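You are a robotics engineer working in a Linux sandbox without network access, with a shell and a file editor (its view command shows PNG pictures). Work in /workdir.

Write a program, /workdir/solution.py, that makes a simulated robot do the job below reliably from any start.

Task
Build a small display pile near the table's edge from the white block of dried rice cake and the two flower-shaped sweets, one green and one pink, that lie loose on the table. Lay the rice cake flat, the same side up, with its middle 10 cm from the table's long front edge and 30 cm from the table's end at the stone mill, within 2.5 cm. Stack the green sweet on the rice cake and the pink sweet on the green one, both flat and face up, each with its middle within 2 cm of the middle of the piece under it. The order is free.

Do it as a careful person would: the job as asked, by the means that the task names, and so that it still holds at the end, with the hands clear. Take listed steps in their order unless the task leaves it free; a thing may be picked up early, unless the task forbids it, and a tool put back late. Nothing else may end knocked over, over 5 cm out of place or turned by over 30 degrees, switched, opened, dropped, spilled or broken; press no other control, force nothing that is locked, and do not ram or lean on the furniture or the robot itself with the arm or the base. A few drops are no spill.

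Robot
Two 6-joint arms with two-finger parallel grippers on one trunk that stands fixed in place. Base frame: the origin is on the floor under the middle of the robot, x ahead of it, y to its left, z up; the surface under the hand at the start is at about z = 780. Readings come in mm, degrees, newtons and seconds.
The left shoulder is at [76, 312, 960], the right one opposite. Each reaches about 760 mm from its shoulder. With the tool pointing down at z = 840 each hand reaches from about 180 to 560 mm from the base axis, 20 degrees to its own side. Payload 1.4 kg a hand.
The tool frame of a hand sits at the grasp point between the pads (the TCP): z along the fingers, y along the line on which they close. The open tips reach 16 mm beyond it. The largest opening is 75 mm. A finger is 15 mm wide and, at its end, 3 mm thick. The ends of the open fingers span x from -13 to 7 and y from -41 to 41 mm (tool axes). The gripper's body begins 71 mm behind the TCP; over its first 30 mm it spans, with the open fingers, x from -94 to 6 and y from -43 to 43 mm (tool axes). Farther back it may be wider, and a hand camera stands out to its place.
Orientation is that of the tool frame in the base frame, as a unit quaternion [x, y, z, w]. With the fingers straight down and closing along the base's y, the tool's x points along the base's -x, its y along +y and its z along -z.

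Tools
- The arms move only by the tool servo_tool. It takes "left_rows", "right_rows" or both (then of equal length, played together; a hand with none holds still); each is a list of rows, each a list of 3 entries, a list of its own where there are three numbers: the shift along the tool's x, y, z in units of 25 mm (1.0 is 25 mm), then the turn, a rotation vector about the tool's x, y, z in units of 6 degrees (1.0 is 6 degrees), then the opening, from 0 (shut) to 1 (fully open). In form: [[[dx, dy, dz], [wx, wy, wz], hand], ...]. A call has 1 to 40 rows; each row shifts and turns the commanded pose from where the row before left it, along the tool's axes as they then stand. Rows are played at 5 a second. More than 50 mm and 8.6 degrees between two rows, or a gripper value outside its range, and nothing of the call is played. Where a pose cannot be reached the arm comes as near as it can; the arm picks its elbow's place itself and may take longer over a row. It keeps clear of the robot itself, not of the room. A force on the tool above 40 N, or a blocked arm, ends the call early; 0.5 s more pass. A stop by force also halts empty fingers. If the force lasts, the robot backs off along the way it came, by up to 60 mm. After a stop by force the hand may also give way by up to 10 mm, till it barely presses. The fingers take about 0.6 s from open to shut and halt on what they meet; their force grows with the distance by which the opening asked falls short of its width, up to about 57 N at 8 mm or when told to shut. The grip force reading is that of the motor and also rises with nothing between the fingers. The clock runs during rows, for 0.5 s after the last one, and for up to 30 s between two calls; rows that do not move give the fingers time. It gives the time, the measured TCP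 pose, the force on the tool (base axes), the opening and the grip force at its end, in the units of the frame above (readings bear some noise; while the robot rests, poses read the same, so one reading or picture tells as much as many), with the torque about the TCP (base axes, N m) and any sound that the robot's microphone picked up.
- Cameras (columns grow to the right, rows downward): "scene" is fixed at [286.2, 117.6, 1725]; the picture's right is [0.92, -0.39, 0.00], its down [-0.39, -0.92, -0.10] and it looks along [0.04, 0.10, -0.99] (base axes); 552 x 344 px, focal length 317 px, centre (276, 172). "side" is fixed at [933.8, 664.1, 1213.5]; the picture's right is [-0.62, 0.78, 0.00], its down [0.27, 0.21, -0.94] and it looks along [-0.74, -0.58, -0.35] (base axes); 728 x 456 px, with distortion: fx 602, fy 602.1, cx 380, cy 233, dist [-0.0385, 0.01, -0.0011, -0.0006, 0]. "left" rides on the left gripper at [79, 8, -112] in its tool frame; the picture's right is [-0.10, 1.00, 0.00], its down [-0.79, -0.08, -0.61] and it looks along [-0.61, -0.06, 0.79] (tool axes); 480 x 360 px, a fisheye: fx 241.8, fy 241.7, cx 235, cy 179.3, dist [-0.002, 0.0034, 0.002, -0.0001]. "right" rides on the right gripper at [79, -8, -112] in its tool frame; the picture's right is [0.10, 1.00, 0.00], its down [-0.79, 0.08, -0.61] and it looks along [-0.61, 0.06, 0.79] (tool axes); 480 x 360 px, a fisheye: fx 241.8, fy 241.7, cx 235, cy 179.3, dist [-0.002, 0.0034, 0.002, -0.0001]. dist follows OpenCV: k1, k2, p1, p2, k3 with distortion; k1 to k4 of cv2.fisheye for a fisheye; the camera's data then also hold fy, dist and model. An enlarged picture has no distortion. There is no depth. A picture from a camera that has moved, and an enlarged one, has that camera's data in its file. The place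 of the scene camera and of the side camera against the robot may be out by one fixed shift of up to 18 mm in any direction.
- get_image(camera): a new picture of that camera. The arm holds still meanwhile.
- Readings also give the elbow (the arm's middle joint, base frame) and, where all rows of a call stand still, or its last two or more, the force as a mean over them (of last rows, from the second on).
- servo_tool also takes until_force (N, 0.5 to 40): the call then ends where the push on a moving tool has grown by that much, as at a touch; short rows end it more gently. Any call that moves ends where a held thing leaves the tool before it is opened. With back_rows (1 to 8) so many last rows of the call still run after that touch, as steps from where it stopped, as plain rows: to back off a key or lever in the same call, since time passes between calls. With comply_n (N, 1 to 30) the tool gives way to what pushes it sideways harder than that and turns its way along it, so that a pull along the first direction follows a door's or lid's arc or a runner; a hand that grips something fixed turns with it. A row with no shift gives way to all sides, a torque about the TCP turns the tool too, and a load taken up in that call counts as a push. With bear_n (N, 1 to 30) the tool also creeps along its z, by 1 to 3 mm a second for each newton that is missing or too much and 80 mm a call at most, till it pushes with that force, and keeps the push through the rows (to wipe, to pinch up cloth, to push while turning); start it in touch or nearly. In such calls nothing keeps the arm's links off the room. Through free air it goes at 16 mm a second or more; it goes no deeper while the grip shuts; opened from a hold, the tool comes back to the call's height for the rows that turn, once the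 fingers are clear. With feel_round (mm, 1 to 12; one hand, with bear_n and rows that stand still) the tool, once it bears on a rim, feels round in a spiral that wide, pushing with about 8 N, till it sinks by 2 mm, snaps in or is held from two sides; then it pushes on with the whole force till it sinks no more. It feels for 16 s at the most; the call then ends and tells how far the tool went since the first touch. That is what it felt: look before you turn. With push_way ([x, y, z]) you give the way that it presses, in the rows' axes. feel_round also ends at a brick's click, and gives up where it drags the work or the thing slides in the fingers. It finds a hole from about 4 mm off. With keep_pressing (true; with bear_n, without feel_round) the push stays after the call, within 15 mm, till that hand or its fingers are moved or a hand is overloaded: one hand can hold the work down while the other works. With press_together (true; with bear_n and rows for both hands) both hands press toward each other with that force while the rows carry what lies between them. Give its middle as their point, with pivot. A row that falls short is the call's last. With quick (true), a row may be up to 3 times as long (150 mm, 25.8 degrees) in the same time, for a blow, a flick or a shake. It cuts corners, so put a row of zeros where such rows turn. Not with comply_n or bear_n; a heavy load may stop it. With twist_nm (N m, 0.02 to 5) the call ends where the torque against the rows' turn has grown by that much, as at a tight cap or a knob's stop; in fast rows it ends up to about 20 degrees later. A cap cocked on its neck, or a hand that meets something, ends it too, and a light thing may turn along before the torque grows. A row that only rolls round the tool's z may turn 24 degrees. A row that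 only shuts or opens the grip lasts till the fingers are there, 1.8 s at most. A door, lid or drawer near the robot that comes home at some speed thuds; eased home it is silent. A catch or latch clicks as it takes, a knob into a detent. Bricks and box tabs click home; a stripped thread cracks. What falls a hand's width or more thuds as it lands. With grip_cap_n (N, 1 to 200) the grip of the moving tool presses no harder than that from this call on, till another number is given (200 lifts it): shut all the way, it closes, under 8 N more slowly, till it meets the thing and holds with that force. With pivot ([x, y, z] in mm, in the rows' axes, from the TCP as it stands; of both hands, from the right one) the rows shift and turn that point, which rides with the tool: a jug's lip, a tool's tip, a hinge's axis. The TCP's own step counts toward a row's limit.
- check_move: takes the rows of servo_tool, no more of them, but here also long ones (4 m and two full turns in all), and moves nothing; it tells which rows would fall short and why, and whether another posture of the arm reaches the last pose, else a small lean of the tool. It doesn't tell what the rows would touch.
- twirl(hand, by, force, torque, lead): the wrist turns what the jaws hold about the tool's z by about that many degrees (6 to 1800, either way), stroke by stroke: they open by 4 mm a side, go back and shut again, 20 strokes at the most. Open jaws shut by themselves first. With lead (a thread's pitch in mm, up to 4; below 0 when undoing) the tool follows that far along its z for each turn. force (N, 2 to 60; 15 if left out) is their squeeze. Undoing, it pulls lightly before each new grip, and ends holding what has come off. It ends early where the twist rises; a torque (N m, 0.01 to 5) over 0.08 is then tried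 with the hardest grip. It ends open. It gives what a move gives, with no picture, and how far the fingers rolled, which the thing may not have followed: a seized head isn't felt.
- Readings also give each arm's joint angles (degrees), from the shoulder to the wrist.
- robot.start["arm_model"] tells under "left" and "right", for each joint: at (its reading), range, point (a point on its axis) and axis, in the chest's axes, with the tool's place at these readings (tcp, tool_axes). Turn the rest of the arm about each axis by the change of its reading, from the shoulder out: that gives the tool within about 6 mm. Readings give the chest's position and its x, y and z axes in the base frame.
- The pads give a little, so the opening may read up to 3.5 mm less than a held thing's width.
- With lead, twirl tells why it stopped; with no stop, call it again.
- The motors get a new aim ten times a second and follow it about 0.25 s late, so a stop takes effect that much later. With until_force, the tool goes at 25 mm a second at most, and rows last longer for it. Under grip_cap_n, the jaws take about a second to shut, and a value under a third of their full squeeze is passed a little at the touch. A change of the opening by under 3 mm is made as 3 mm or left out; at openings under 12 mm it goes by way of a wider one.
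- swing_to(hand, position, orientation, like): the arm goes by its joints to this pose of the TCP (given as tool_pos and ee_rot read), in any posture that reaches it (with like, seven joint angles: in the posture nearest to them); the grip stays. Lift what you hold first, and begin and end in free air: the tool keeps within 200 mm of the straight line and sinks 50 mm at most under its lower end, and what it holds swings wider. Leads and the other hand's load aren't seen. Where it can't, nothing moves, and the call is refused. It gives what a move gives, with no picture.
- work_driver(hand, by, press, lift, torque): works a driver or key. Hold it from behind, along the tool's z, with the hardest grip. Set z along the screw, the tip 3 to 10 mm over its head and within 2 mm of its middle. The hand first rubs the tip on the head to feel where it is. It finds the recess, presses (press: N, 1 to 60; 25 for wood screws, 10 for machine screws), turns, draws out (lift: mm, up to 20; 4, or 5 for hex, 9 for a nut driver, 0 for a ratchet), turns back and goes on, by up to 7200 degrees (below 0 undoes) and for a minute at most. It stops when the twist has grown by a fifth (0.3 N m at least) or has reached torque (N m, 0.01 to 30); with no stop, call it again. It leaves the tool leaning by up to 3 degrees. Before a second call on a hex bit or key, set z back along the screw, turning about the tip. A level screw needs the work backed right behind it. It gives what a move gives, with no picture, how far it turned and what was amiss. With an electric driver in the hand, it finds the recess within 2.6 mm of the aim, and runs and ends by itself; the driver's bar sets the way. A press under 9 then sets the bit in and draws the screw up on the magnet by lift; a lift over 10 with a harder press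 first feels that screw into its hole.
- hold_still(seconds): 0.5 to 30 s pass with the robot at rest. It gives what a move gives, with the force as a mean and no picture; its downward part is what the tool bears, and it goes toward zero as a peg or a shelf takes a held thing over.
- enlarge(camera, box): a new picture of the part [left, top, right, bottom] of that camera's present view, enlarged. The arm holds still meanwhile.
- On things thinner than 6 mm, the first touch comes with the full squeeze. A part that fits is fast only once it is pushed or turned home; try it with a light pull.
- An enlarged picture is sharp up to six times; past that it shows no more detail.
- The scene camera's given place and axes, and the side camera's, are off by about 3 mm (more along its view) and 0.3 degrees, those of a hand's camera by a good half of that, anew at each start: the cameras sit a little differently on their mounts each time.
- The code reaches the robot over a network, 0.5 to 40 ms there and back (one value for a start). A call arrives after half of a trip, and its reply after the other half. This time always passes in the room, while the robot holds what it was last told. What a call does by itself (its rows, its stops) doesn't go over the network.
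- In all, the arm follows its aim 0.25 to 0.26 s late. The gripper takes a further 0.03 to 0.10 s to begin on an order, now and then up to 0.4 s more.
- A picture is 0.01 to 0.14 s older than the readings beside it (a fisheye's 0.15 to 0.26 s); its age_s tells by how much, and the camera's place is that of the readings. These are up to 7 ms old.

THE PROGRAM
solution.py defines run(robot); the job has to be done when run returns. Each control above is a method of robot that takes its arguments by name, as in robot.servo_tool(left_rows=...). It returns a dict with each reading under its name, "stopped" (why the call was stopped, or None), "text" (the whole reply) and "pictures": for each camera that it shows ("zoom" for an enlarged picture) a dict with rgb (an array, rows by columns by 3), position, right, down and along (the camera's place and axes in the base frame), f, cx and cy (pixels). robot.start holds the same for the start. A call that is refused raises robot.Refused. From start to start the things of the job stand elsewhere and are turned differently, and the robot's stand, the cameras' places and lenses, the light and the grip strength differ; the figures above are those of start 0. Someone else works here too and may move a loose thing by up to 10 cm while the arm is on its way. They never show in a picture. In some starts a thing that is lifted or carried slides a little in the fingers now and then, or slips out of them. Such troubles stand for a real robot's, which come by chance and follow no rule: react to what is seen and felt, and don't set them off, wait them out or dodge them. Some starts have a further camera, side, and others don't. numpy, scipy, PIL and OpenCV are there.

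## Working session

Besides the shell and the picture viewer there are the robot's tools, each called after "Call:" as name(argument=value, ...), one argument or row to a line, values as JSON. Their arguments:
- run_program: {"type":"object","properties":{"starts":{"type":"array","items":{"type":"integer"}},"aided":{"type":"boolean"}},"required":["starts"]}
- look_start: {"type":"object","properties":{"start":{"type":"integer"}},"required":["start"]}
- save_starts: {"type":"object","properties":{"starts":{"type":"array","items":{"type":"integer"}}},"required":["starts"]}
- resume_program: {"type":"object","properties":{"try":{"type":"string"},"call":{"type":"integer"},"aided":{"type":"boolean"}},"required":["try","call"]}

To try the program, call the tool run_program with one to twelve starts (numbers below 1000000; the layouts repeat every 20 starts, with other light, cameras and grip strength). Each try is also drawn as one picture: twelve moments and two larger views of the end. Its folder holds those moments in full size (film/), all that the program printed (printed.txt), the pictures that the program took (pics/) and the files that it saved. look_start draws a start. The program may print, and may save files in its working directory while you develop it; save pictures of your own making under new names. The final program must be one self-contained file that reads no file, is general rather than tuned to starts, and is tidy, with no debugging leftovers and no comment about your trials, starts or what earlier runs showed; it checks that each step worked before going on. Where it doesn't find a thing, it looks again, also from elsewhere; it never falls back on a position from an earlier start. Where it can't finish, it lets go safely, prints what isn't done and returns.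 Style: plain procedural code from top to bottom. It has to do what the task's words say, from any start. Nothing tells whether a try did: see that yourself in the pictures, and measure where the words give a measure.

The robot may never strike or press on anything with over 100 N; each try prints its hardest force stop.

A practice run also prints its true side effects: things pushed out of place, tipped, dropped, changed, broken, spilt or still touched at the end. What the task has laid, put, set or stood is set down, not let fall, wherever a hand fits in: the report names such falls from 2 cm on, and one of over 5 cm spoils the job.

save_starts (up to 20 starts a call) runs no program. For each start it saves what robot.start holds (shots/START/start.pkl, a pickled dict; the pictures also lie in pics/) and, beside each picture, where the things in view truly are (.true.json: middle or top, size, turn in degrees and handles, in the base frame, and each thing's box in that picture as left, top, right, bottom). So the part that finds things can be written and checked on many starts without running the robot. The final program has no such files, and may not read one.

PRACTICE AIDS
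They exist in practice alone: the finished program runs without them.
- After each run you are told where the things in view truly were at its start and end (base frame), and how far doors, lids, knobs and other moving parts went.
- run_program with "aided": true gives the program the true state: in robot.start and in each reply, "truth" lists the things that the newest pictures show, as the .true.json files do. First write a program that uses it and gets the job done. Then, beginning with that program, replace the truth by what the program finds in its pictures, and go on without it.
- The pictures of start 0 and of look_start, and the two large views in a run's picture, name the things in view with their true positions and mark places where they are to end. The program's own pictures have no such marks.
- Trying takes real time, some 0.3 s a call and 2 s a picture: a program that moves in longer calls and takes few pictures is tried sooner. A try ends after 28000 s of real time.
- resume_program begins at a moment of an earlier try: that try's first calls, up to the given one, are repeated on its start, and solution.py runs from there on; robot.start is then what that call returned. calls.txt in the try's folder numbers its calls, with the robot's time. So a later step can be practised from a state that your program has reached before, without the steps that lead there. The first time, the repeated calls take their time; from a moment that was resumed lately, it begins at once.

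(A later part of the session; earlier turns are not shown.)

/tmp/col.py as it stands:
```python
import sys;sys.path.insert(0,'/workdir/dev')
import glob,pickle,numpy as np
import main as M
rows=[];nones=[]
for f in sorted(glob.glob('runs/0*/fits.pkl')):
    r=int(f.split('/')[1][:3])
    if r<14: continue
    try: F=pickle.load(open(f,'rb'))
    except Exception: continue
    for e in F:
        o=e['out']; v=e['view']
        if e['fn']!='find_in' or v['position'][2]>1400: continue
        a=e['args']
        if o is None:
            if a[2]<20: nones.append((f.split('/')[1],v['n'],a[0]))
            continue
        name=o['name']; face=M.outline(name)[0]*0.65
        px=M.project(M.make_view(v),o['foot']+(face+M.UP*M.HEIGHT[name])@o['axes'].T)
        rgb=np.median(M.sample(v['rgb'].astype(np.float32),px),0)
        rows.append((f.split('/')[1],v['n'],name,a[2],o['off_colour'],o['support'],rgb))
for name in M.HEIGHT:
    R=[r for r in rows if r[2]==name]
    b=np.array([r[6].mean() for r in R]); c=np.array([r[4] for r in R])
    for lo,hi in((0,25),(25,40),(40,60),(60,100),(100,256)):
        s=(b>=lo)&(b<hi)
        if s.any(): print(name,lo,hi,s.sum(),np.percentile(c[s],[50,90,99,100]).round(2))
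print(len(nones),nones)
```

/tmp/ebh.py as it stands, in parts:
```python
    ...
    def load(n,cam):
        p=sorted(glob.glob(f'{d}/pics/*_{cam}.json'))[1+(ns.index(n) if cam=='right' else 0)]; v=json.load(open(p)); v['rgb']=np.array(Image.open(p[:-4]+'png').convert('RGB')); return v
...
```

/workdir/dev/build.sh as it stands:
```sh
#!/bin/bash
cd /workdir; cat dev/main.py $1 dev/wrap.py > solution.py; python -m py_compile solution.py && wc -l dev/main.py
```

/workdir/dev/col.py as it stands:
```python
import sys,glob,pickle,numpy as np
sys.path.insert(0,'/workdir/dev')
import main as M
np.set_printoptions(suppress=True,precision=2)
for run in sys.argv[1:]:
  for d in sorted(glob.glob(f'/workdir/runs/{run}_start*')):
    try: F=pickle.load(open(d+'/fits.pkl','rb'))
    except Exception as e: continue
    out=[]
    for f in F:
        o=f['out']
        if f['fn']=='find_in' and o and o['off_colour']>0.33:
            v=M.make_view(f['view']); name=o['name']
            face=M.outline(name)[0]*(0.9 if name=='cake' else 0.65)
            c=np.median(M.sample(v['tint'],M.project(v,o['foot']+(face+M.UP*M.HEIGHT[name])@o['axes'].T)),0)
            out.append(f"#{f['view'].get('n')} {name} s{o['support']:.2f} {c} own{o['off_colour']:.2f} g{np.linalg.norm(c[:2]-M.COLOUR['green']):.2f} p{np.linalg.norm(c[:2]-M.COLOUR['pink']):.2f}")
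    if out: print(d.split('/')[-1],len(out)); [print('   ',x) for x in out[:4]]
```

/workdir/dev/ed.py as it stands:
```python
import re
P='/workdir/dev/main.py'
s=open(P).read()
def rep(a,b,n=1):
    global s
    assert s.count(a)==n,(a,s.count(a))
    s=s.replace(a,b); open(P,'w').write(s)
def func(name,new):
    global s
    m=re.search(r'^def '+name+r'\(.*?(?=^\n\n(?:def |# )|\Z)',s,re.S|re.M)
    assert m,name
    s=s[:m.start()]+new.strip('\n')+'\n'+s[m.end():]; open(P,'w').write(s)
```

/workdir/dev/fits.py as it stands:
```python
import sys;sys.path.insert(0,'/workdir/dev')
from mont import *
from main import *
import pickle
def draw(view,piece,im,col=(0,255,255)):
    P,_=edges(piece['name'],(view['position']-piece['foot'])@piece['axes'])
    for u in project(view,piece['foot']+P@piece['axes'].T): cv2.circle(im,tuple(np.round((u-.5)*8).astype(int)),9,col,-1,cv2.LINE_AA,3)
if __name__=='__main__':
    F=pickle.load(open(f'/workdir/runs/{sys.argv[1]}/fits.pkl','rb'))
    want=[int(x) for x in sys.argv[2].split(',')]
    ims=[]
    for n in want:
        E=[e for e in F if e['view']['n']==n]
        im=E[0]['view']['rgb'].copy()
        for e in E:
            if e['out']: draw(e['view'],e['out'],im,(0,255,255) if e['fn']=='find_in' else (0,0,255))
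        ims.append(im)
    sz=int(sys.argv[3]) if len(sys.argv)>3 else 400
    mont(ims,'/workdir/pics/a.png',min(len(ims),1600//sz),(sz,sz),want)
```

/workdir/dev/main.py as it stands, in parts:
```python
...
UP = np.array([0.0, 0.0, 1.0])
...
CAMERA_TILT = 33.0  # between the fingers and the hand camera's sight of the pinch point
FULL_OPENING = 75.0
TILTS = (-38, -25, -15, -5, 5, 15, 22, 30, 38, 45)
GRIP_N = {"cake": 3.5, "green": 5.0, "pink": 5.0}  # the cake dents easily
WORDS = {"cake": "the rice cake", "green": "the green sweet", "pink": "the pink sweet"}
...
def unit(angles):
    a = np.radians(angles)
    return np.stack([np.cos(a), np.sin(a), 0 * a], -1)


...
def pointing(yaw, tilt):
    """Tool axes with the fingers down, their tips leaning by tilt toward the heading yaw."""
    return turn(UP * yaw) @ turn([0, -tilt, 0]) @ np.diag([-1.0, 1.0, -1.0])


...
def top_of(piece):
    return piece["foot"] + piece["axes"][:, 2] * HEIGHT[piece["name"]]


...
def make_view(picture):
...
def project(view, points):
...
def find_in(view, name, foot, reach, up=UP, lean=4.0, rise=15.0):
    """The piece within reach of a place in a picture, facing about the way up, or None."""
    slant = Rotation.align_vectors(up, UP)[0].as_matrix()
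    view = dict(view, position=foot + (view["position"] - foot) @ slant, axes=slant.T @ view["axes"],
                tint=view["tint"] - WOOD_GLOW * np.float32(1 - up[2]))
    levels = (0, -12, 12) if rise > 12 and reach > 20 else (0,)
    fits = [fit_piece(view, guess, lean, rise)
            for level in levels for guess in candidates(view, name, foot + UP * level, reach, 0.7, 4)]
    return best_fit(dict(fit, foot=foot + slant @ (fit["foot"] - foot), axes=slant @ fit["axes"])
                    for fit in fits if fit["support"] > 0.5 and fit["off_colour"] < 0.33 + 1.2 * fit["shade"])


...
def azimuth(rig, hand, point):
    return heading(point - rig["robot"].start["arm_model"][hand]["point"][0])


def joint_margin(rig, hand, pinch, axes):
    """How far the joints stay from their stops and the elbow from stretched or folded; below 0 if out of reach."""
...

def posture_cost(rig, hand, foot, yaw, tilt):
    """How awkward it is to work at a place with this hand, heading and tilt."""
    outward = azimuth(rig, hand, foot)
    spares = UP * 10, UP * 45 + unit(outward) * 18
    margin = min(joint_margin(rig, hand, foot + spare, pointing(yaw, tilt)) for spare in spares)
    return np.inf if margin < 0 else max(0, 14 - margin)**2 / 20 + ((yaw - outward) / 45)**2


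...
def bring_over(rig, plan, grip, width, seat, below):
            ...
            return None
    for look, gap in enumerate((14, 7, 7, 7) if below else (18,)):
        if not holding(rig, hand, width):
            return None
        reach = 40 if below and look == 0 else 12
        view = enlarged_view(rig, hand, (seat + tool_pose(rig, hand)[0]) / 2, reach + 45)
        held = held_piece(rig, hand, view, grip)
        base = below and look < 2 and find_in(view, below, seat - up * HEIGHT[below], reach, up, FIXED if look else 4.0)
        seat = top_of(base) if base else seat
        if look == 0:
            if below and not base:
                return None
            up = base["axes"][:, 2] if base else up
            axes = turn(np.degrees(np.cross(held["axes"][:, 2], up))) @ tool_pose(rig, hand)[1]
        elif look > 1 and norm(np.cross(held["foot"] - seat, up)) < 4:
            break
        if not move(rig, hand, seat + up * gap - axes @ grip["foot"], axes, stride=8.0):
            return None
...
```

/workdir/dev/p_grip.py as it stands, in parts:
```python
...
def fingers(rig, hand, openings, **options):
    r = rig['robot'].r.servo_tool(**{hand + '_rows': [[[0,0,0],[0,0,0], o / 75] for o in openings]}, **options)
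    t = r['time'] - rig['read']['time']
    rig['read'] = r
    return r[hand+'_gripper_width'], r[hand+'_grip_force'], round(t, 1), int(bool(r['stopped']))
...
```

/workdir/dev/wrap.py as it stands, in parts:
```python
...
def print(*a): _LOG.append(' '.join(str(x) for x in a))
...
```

```bash
cd /workdir; grep -v -E "check_move|enlarge|get_image" runs/033_start1017/dbg.txt | sed -n 5,100p | cut -c1-140
```

```text
  > find_in green [427.9  -8.2 780. ] up[-0. -0.] yaw60 s0.90 c0.06 d1
  > find_goal [ 326.9 -175.   780. ]
  > next_step [cake, [ 326.9 -175.   780. ], None]
  > plan_carry {'yaw': 9.0, 'tilt': 15.0, 'place_tilt': 15.0, 'approach': 15.0, 'cost': 1.8, 'hand': 'right', 'place_yaw': 12.5, 'lift': 37.
#8 t11.9 r rows17 [244.5 101.3 932.7] F[-2.5, -5.8, -2.8] w75.0 g0.0 j[65, 34, 0, 71, 60, 90, 1]  
#9 t14.3 r rows9 [241.1 132.6 871.6] F[-1.5, -6.2, -1.3] w75.0 g0.1 j[67, 45, 0, 65, 61, 103, 57]  
  > find_in cake [253.8 145.6 785.9] up[-1.6 -1. ] yaw98 s0.91 c0.01 d0
#11 t16.6 r rows4 [243.1 144.1 847.7] F[0.2, 1.5, 1.9] w75.0 g0.0 j[68, 48, 0, 66, 57, 104, 59]  
  > find_in cake [254.5 145.9 785. ] up[-1.3 -1.4] yaw99 s0.84 c0.01 d0
#13 t18.2 r rows4 [248.6 146.3 824.3] F[-0.7, -0.4, 1.6] w75.0 g0.2 j[68, 50, 0, 69, 52, 104, 58]  
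  > find_in cake [257.5 144.6 784.2] up[-1.3 -1.4] yaw98 s0.80 c0.01 d0
#15 t20.2 r rows6 [254.1 142.5 802.4] F[-1.1, -2.5, 1.7] w75.0 g0.1 j[67, 51, 0, 70, 49, 104, 57]  
  > find_in cake [258.3 144.7 783.6] up[-1.3 -1.4] yaw99 s0.65 c0.01 d0
  > reach_round cake [258.3 144.7 783.6] up[-1.3 -1.4] yaw99 s0.65 c0.01 d0
#17 t23.2 r rows6 [253.9 143.8 800.6] F[0.3, 1.8, 0.7] w57.3 g2.1 j[67, 52, 0, 70, 49, 104, 58]  
#18 t25.1 r rows3 [252.8 138.2 826.2] F[-1.3, -3.2, 0.0] w39.3 g0.2 j[66, 50, 0, 66, 56, 103, 57] stopped in row 3 (right hand): the held th
  > bring_over None
  > carry False
#19 t27.4 r rows3 [250.9 137.4 848.7] F[5.3, 11.2, -0.9] w0.0 g42.1 j[67, 50, 0, 62, 61, 103, 57]  
#20 t28.4 r rows2 [251.  135.5 852.8] F[-0.4, -0.6, -1.8] w0.0 g42.5 j[67, 50, 0, 62, 62, 103, 57]  
#21 t30.9 r rows10 [244.3 113.4 938.4] F[-0.3, 0.9, -1.6] w0.0 g42.4 j[66, 38, 0, 63, 64, 90, 0]  
#22 t34.9 r rows17 [ 282.  -518.3  998.9] F[-3.3, 3.9, -3.3] w75.0 g0.1 j[-45, 19, 0, 78, 83, 89, -1]  
  > find_in cake [261.1 127.6 780. ] up[ 0.1 -0. ] yaw99 s0.79 c0.03 d0
  > find_in pink [284.8  52.6 780. ] up[-0.  0.] yaw41 s0.92 c0.01 d1
  > find_in green [427.8  -8.2 780. ] up[-0. -0.] yaw60 s0.91 c0.06 d1
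  > next_step [cake, [ 326.9 -175.   780. ], None]
  > plan_carry {'yaw': 8.6, 'tilt': 22.0, 'place_tilt': 22.0, 'approach': 22.0, 'cost': 4.5, 'hand': 'right', 'place_yaw': 12.5, 'lift': 36.
#28 t41.3 r rows17 [240.2  71.1 927.5] F[-3.5, -5.0, -1.2] w75.0 g0.0 j[64, 21, 0, 92, 45, 89, 0]  
#29 t43.7 r rows9 [224.9 122.2 870.7] F[-1.2, -5.9, -1.0] w75.0 g0.1 j[71, 38, 0, 78, 53, 109, 60]  
  > find_in cake [250.4 136.4 785.1] up[-1.3 -1.1] yaw98 s0.90 c0.02 d0
#31 t45.9 r rows4 [232.7 132.1 845.2] F[-0.5, -2.9, 0.6] w75.0 g0.1 j[71, 42, 0, 78, 49, 110, 60]  
  > find_in cake [252.7 135.3 784.9] up[-0.9 -1.2] yaw98 s0.78 c0.01 d0
#33 t47.5 r rows4 [250.3 138.1 824.1] F[-0.4, 1.9, 1.8] w75.0 g0.1 j[69, 44, 0, 79, 44, 110, 59]  
  > find_in cake [252.7 134.9 784.4] up[-0.9 -1.2] yaw98 s0.65 c0.01 d0
#35 t48.7 r rows2 [247.1 133.8 818.5] F[-1.1, -1.9, 0.8] w75.0 g0.1 j[69, 44, 0, 80, 43, 110, 59]  
  > find_in None
  > reach_round None
  > carry False
#37 t50.1 r rows3 [246.1 128.6 841.4] F[-0.1, -0.3, -1.9] w75.0 g0.0 j[69, 43, 0, 76, 50, 110, 59]  
#38 t51.0 r rows2 [246.9 128.5 856.4] F[0.6, 2.8, -2.2] w75.0 g0.1 j[69, 42, 0, 74, 52, 110, 59]  
#39 t53.6 r rows10 [235.3  95.9 943.5] F[0.7, 2.8, 0.0] w75.0 g0.0 j[66, 24, 0, 84, 49, 90, 0]  
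#40 t57.7 r rows18 [ 279.9 -520.2 1001.6] F[-5.9, 6.6, -4.4] w75.0 g0.0 j[-45, 19, 0, 78, 84, 89, -1]  
  > find_in cake [261.1 127.6 780. ] up[ 0.1 -0. ] yaw99 s0.79 c0.03 d0
  > find_in pink [284.8  52.6 780. ] up[-0.  0.] yaw40 s0.92 c0.01 d1
  > find_in green [427.9  -8.2 780. ] up[-0. -0.] yaw60 s0.91 c0.06 d1
  > next_step [cake, [ 326.9 -175.   780. ], None]
  > plan_carry {'yaw': 8.7, 'tilt': 22.0, 'place_tilt': 22.0, 'approach': 22.0, 'cost': 6.4, 'hand': 'left', 'place_yaw': -60.7, 'lift': 36.
#47 t63.6 l rows14 [215.6 165.  928.1] F[0.4, 1.5, 1.2] w75.0 g0.1 j[40, -26, 0, 136, 47, 89, 0]  
#48 t65.9 l rows9 [223.4 125.2 865.9] F[-1.1, 3.0, 0.6] w75.0 g0.1 j[52, -6, 0, 137, 39, 109, 58]  
  > find_in cake [248.9 141.5 774.5] up[ 1.2 -0.3] yaw100 s0.85 c0.04 d0
#50 t68.6 l rows5 [238.7 136.5 837.3] F[1.8, -3.0, 1.2] w75.0 g0.2 j[46, -2, 0, 141, 30, 108, 55]  
  > find_in cake [250.6 140.3 774.7] up[2.8 0.1] yaw100 s0.75 c0.04 d0
#52 t70.2 l rows4 [248.3 138.4 813. ] F[-0.1, -0.5, 2.1] w75.0 g0.1 j[43, 3, 0, 142, 23, 105, 51]  
  > find_in cake [250.2 139.8 775.6] up[2.6 0.1] yaw100 s0.67 c0.04 d0
#54 t72.0 l rows5 [245.7 139.8 795.2] F[0.1, 0.4, 1.7] w75.0 g0.0 j[43, 7, 0, 144, 18, 106, 52]  
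  > find_in None
  > reach_round None
  > carry False
#56 t73.8 l rows5 [243.4 142.4 849.1] F[0.2, 0.1, -2.2] w75.0 g0.1 j[43, -3, 0, 138, 35, 106, 52]  
#57 t74.7 l rows2 [243.2 142.6 855.3] F[0.4, 1.2, -2.1] w75.0 g0.0 j[43, -4, 0, 137, 36, 106, 52]  
#58 t77.1 l rows9 [222.8 163.7 940.1] F[-0.4, -1.0, -2.0] w75.0 g0.0 j[40, -21, 0, 130, 52, 90, 0]  
#59 t80.4 l rows14 [ 280.9  517.2 1001.8] F[-3.0, -4.0, -1.0] w75.0 g0.0 j[-45, 18, 0, 78, 84, 89, -1]  
  > find_in cake [260.8 128.6 780. ] up[ 0.1 -0. ] yaw98 s0.79 c0.03 d0
  > find_in pink [284.8  52.6 780. ] up[-0.  0.] yaw40 s0.92 c0.01 d1
  > find_in green [427.9  -8.2 780. ] up[-0. -0.] yaw60 s0.91 c0.06 d1
  > next_step [cake, [ 326.9 -175.   780. ], None]
  > plan_carry {'yaw': 8.2, 'tilt': 15.0, 'place_tilt': 15.0, 'approach': 15.0, 'cost': 6.8, 'hand': 'right', 'place_yaw': 12.5, 'lift': 36.
#65 t86.4 r rows17 [245.6  91.2 927. ] F[0.1, -0.7, 0.3] w75.0 g0.1 j[64, 32, 0, 74, 58, 90, 0]  
#66 t89.0 r rows10 [237.  125.3 870.3] F[-1.1, -4.8, -1.1] w75.0 g0.1 j[68, 43, 0, 69, 60, 103, 58]  
  > find_in cake [250.2 136.7 785.5] up[-1.7 -1. ] yaw98 s0.92 c0.01 d0
#68 t91.0 r rows4 [240.  135.6 849. ] F[0.1, 0.1, 0.7] w75.0 g0.1 j[68, 45, 0, 71, 55, 104, 59]  
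  > find_in cake [250.7 137.  784.7] up[-1.4 -1.4] yaw98 s0.85 c0.01 d0
#70 t92.6 r rows4 [244.4 137.4 821.8] F[-0.3, 0.9, 1.3] w75.0 g0.0 j[68, 48, 0, 73, 50, 104, 59]  
  > find_in cake [253.6 135.9 784. ] up[-1.3 -1.4] yaw98 s0.76 c0.01 d0
#72 t94.3 r rows5 [250.4 134.8 803.4] F[-1.4, 0.0, 1.9] w75.0 g0.1 j[67, 49, 0, 75, 47, 104, 58]  
  > find_in cake [254.9 135.9 783.3] up[-1.3 -1.5] yaw99 s0.65 c0.01 d0
  > reach_round cake [254.9 135.9 783.3] up[-1.3 -1.5] yaw99 s0.65 c0.01 d0
#74 t97.2 r rows6 [250.4 134.6 802.1] F[-0.6, 0.1, 1.7] w51.3 g3.5 j[67, 49, 0, 75, 46, 104, 58]  
#75 t98.4 r rows3 [247.9 127.9 820. ] F[1.6, 4.4, -3.0] w51.3 g3.9 j[67, 48, 0, 72, 52, 104, 58]  
#76 t99.3 r rows2 [248.5 128.9 841.5] F[2.5, 5.3, -1.8] w51.3 g3.6 j[67, 46, 0, 70, 56, 104, 58]  
#77 t103.2 r rows17 [ 313.9 -165.6  842.1] F[3.0, 2.1, -0.1] w51.3 g3.3 j[27, 6, 0, 131, 26, 93, 16]  
  > held_piece cake [ 319.8 -164.7  822.1] up[-1.3 -2.7] yaw102 s0.71 c0.06 d0
#79 t104.7 r rows4 [ 312.  -167.3  828.7] F[-0.1, -0.6, 1.4] w51.3 g3.4 j[28, 7, 0, 133, 23, 94, 15]  
  > bring_over [[ 316.3 -166.9  785.5], [-0. -0.  1.], 23.22232757796198]
#80 t106.0 r rows4 [ 311.5 -167.5  826.7] F[0.3, -1.2, 1.7] w51.3 g3.3 j[28, 7, 0, 134, 22, 94, 15]  
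#81 t107.4 r rows4 [ 311.7 -167.1  824. ] F[0.1, -0.1, 0.9] w51.3 g2.9 j[28, 8, 0, 134, 21, 94, 15]  
#82 t108.7 r rows4 [ 311.2 -167.1  822.6] F[0.2, -0.8, 1.2] w51.3 g3.8 j[28, 8, 0, 134, 21, 94, 15]  
#83 t110.1 r rows4 [ 311.5 -167.2  820.9] F[0.3, 0.2, 1.8] w51.3 g3.5 j[28, 8, 0, 134, 20, 94, 15]  
#84 t111.4 r rows4 [ 311.7 -166.9  818.8] F[-0.8, -0.2, 1.3] w51.3 g3.1 j[28, 9, 0, 134, 20, 94, 15]  
#85 t112.7 r rows4 [ 311.5 -167.2  816.2] F[0.6, 0.6, 1.7] w51.3 g3.5 j[28, 9, 0, 135, 19, 94, 15]  
#86 t114.1 r rows4 [ 312.  -166.6  814.3] F[-0.6, -0.2, 1.3] w51.3 g4.1 j[28, 10, 0, 135, 19, 94, 15]  
#87 t115.4 r rows4 [ 312.  -166.9  812.4] F[1.0, -0.1, 2.3] w51.3 g3.2 j[28, 10, 0, 135, 18, 94, 16]  
#88 t116.8 r rows4 [ 312.4 -166.7  810.3] F[0.0, -0.9, 1.6] w51.3 g3.8 j[28, 10, 0, 135, 18, 94, 16]  
#89 t118.1 r rows4 [ 312.3 -166.5  808.5] F[1.2, 0.4, 1.9] w51.3 g3.8 j[28, 10, 0, 135, 17, 94, 16]  
#90 t119.5 r rows4 [ 312.3 -167.1  806.1] F[0.7, -0.1, 1.8] w51.3 g3.5 j[28, 11, 0, 136, 17, 94, 15]  
#91 t120.8 r rows4 [ 311.8 -166.6  803.6] F[0.5, 0.6, 1.3] w51.3 g3.1 j[28, 11, 0, 136, 16, 94, 16]  
```

```bash
cd /workdir; cat dev/fits2.py | head -40; python dev/fits2.py 400 033_start1017:34,36,55,73
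```

```text
import sys;sys.path.insert(0,'/workdir/dev')
from fits import *
ims=[];lab=[]
for spec in sys.argv[2:]:
    run,ns=spec.split(':')
    F=pickle.load(open(f'/workdir/runs/{run}/fits.pkl','rb'))
    for n in map(int,ns.split(',')):
        E=[e for e in F if e['view']['n']==n]
        im=E[0]['view']['rgb'].copy()
        for e in E:
            if e['out']: draw(e['view'],e['out'],im,(0,0,255) if e['fn']=='held_piece' else (0,255,255))
        ims.append(im);lab.append(run.split('start')[1]+':'+str(n))
sz=int(sys.argv[1])
mont(ims,'/workdir/pics/a.png',min(len(ims),1600//sz),(sz,sz),lab)
```

View /workdir/pics/a.png

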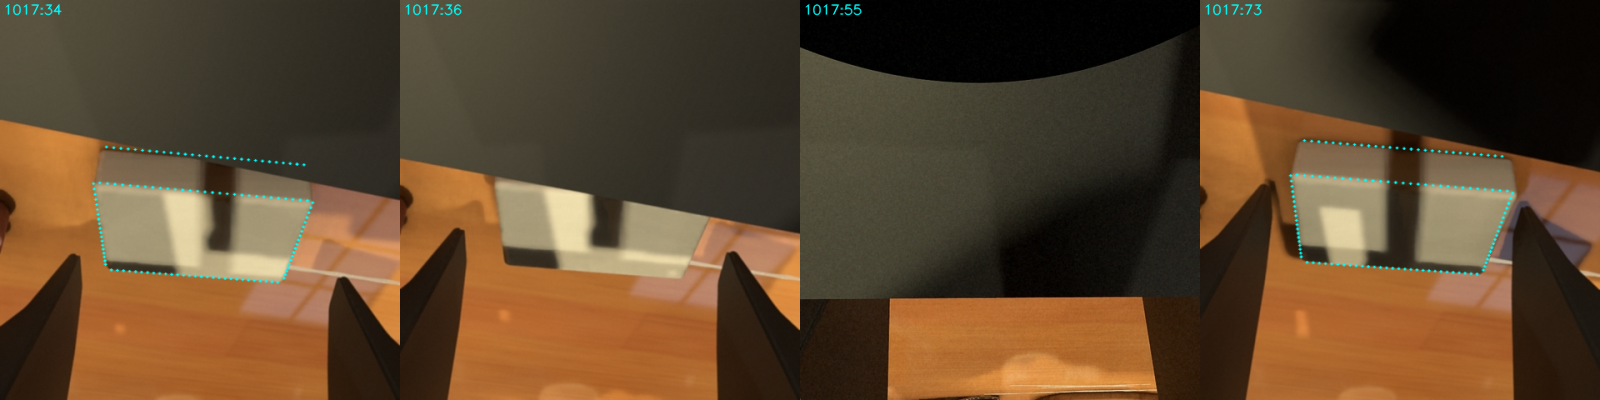

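```bash
cd /workdir; cat > dev/slab.py <<'E'
import sys,glob,pickle,numpy as np,cv2
sys.path.insert(0,'/workdir/dev')
import main as M
from scipy.optimize import least_squares
# rays through the slab's front edge in hand pictures, expressed relative to the mapped cake
F=pickle.load(open('/workdir/runs/033_start1017/fits.pkl','rb'))
rows=[]
for n in (12,14,16,32,34,36,51,53,55,69,71,73):
    E=[e for e in F if e['view']['n']==n]
    if not E: continue
    v=M.make_view(E[0]['view']); rgb=v['rgb'].astype(float); H,W=rgb.shape[:2]
    warm=cv2.GaussianBlur(rgb[...,0],(0,0),2)
    col=W//2
    prof=warm[:,col]; dark=prof<105
    if not dark[5]: continue
    r=np.argmin(dark)
    ray=v['axes']@np.array([(col-v['cx'])/v['f'],(r-v['cy'])/v['f'],1])
    print(n,v['position'].round(),r,(ray/ray[0]).round(2))
    rows.append((v['position'],ray/ray[0]))
A=np.array([[-r[1][2],1] for r in rows]);b=np.array([r[0][2]-r[1][2]*r[0][0] for r in rows])
s=np.linalg.lstsq(A,b,rcond=None)[0];print(s,(A@s-b).round(1))
E
python dev/slab.py
```

```text
12 [138. 119. 933.] 215 [ 1.    0.23 -1.38]
14 [143. 120. 909.] 160 [ 1.    0.22 -1.42]
16 [148. 118. 888.] 321 [ 1.    0.26 -0.7 ]
32 [118. 106. 918.] 234 [ 1.    0.23 -1.04]
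34 [135. 111. 895.] 228 [ 1.    0.2  -0.98]
36 [133. 108. 891.] 296 [ 1.    0.23 -0.74]
51 [124. 123. 913.] 171 [ 1.    0.16 -1.35]
53 [136. 126. 893.] 200 [ 1.    0.13 -1.17]
55 [134. 127. 875.] 357 [ 1.    0.1  -0.53]
69 [134. 110. 935.] 216 [ 1.    0.22 -1.41]
71 [138. 113. 907.] 153 [ 1.    0.2  -1.41]
73 [144. 111. 888.] 322 [ 1.    0.23 -0.7 ]
[178.26504341 857.46749841] [-19.4  -1.1  -9.8   1.1   5.3  -0.1  18.8  14.    6.2 -15.4   7.3  -6.9]
```

View /workdir/start0/pics/000_side.png

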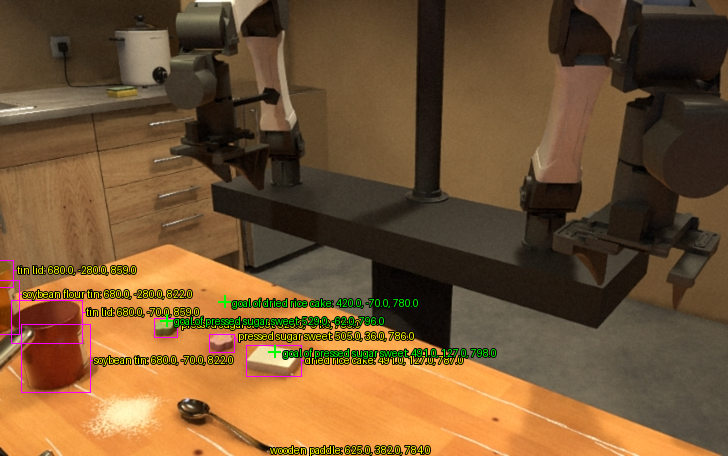

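```bash
cd /workdir; cat > dev/slab2.py <<'E'
import sys,pickle,numpy as np,cv2
sys.path.insert(0,'/workdir/dev')
import main as M
from PIL import Image
ims=[]
for s,cam in ((0,'side'),(0,'scene'),(9,'scene'),(17,'scene')):
    st=pickle.load(open(f'/workdir/shots/{s}/start.pkl','rb'))
    v=M.make_view(st['pictures'][cam]); im=cv2.resize(np.clip(v['rgb']*1.8,0,255).astype(np.uint8),(728,456)); k=728/v['rgb'].shape[1]
    for (x,z),c in (((160,850),(255,0,0)),((180,855),(0,255,0)),((170,870),(0,255,255))):
        P=np.array([[x,y,z] for y in np.arange(-400,401,40.)])
        for p in M.project(v,P)*k: cv2.circle(im,tuple(int(round(a)) for a in p),1,c,-1)
    ims.append(im)
Image.fromarray(np.vstack([np.hstack(ims[:2]),np.hstack(ims[2:])])).save('/workdir/pics/a.png')
E
python dev/slab2.py
```

```text
(no output)
```

View /workdir/pics/a.png

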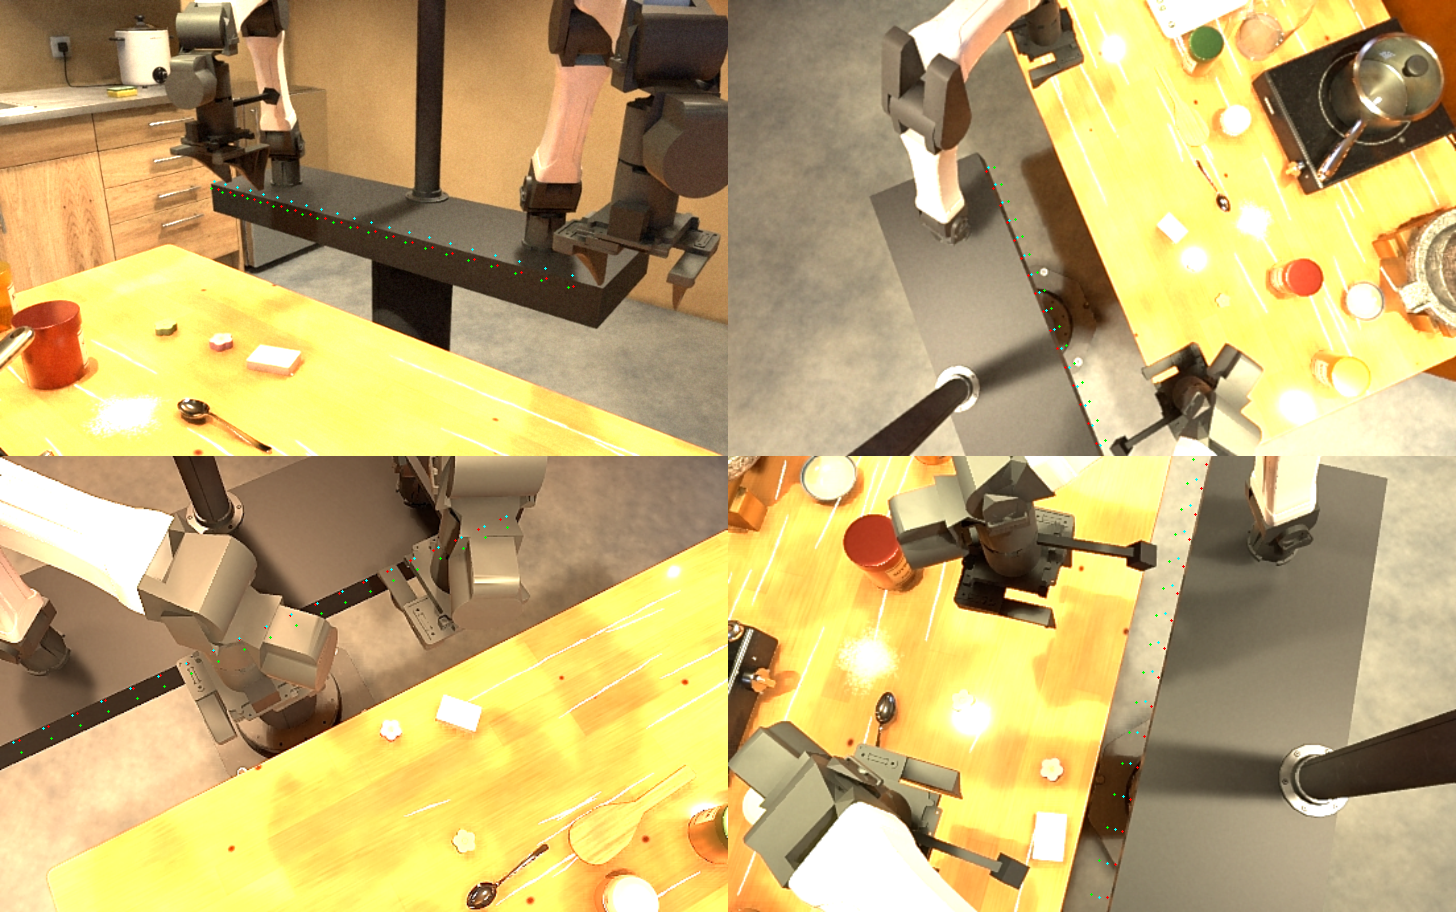

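```bash
cd /workdir/dev && cp main.py main_033.py && python - <<'E'
from ed import *
rep('''FULL_OPENING = 75.0
''','''FULL_OPENING = 75.0
SLAB_X, SLAB_Z = 170.0, 862.0  # the front edge of the slab that carries the arms, with some room to spare
''')
func('posture_cost','''
def sight_cost(rig, hand, foot, yaw, tilt):
    """How far the slab under the arms stands between the hand's camera and a piece in its fingers."""
    eye = foot + UP * 10 + pointing(yaw, tilt) @ rig["lenses"][hand]["position"]
    if eye[0] > SLAB_X:
        return 0
    return max(0, SLAB_Z - np.interp(SLAB_X, [eye[0], foot[0] - 25], [eye[2], foot[2]])) / 3


def posture_cost(rig, hand, foot, yaw, tilt):
    """How awkward it is to work at a place with this hand, heading and tilt."""
    outward = azimuth(rig, hand, foot)
    spares = UP * 10, UP * 45 + unit(outward) * 18
    margin = min(joint_margin(rig, hand, foot + spare, pointing(yaw, tilt)) for spare in spares)
    if margin < 0:
        return np.inf
    return max(0, 14 - margin)**2 / 20 + ((yaw - outward) / 45)**2 + sight_cost(rig, hand, foot, yaw, tilt)
''')
rep('''        seat = top_of(base) if base else seat
''','''        if base and (look == 0 or abs((top_of(base) - seat) @ up) < 5):  # else the fit is on the held piece
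            seat = top_of(base)
''')
rep('''fit["off_colour"] < 0.33 + 1.2 * fit["shade"])''','''fit["off_colour"] < 0.33 + min(0.12, fit["shade"]))''')
E
cd /workdir; grep -n "shade" dev/main.py; python dev/col.py 021 023 024 025 026 027 | head -30; grep -h "find_in.* c0.[3-9]" runs/02[5-9]*/dbg.txt | wc -l
```

```text
281:    return {"name": name, "foot": foot, "axes": axes, "support": support, "shade": max(0, SHADE_BELOW - colour[2]),
298:                    for fit in fits if fit["support"] > 0.5 and fit["off_colour"] < 0.33 + min(0.12, fit["shade"]))
11
```

```bash
cd /workdir; cat > dev/col2.py <<'E'
import sys,glob,pickle,numpy as np
sys.path.insert(0,'/workdir/dev')
import main as M, main_033 as W
from multiprocessing import Pool
np.set_printoptions(suppress=True,precision=2)
def one(d):
    try: F=pickle.load(open(d+'/fits.pkl','rb'))
    except Exception as e: return []
    out=[]
    for f in F:
        if f['fn']=='find_in' and not f['out'] and f['view']['position'][2]<1200:
            v=M.make_view(f['view'])
            o=W.find_in(v,*f['args'])
            if o: 
                n=M.find_in(v,*f['args'])
                out.append(f"{d.split('/')[-1]} #{f['view'].get('n')} {o['name']} s{o['support']:.2f} c{o['off_colour']:.2f} shade{o['shade']:.2f} new:{bool(n)}")
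    return out
if __name__=='__main__':
    ds=[d for run in sys.argv[1:] for d in sorted(glob.glob(f'/workdir/runs/{run}_start*'))]
    with Pool(4) as p:
        for o in p.map(one,ds):
            for x in o: print(x)
E
OMP_NUM_THREADS=1 python dev/col2.py 021 026 027 028 029 | head -40
```

```text
027_start700 #113 pink s0.68 c0.36 shade0.21 new:True
027_start700 #131 pink s0.66 c0.34 shade0.19 new:True
029_start725 #125 cake s0.71 c0.36 shade0.15 new:True
029_start725 #168 cake s0.73 c0.35 shade0.16 new:True
029_start725 #186 cake s0.70 c0.37 shade0.15 new:True
029_start725 #204 cake s0.67 c0.35 shade0.17 new:True
029_start725 #222 cake s0.68 c0.37 shade0.14 new:True
029_start725 #240 cake s0.74 c0.36 shade0.15 new:True
029_start725 #258 cake s0.69 c0.36 shade0.14 new:True
029_start725 #276 cake s0.73 c0.37 shade0.16 new:True
029_start725 #294 cake s0.75 c0.38 shade0.16 new:True
029_start725 #312 cake s0.65 c0.36 shade0.18 new:True
029_start725 #330 cake s0.77 c0.36 shade0.18 new:True
029_start725 #348 cake s0.73 c0.37 shade0.16 new:True
029_start725 #366 cake s0.68 c0.37 shade0.16 new:True
029_start725 #384 cake s0.70 c0.36 shade0.16 new:True
029_start725 #402 cake s0.73 c0.38 shade0.17 new:True
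029_start725 #420 cake s0.72 c0.35 shade0.19 new:True
029_start725 #438 cake s0.69 c0.37 shade0.16 new:True
029_start725 #456 cake s0.74 c0.37 shade0.17 new:True
```

```bash
cd /workdir; dev/build.sh
```

```text
983 dev/main.py
```

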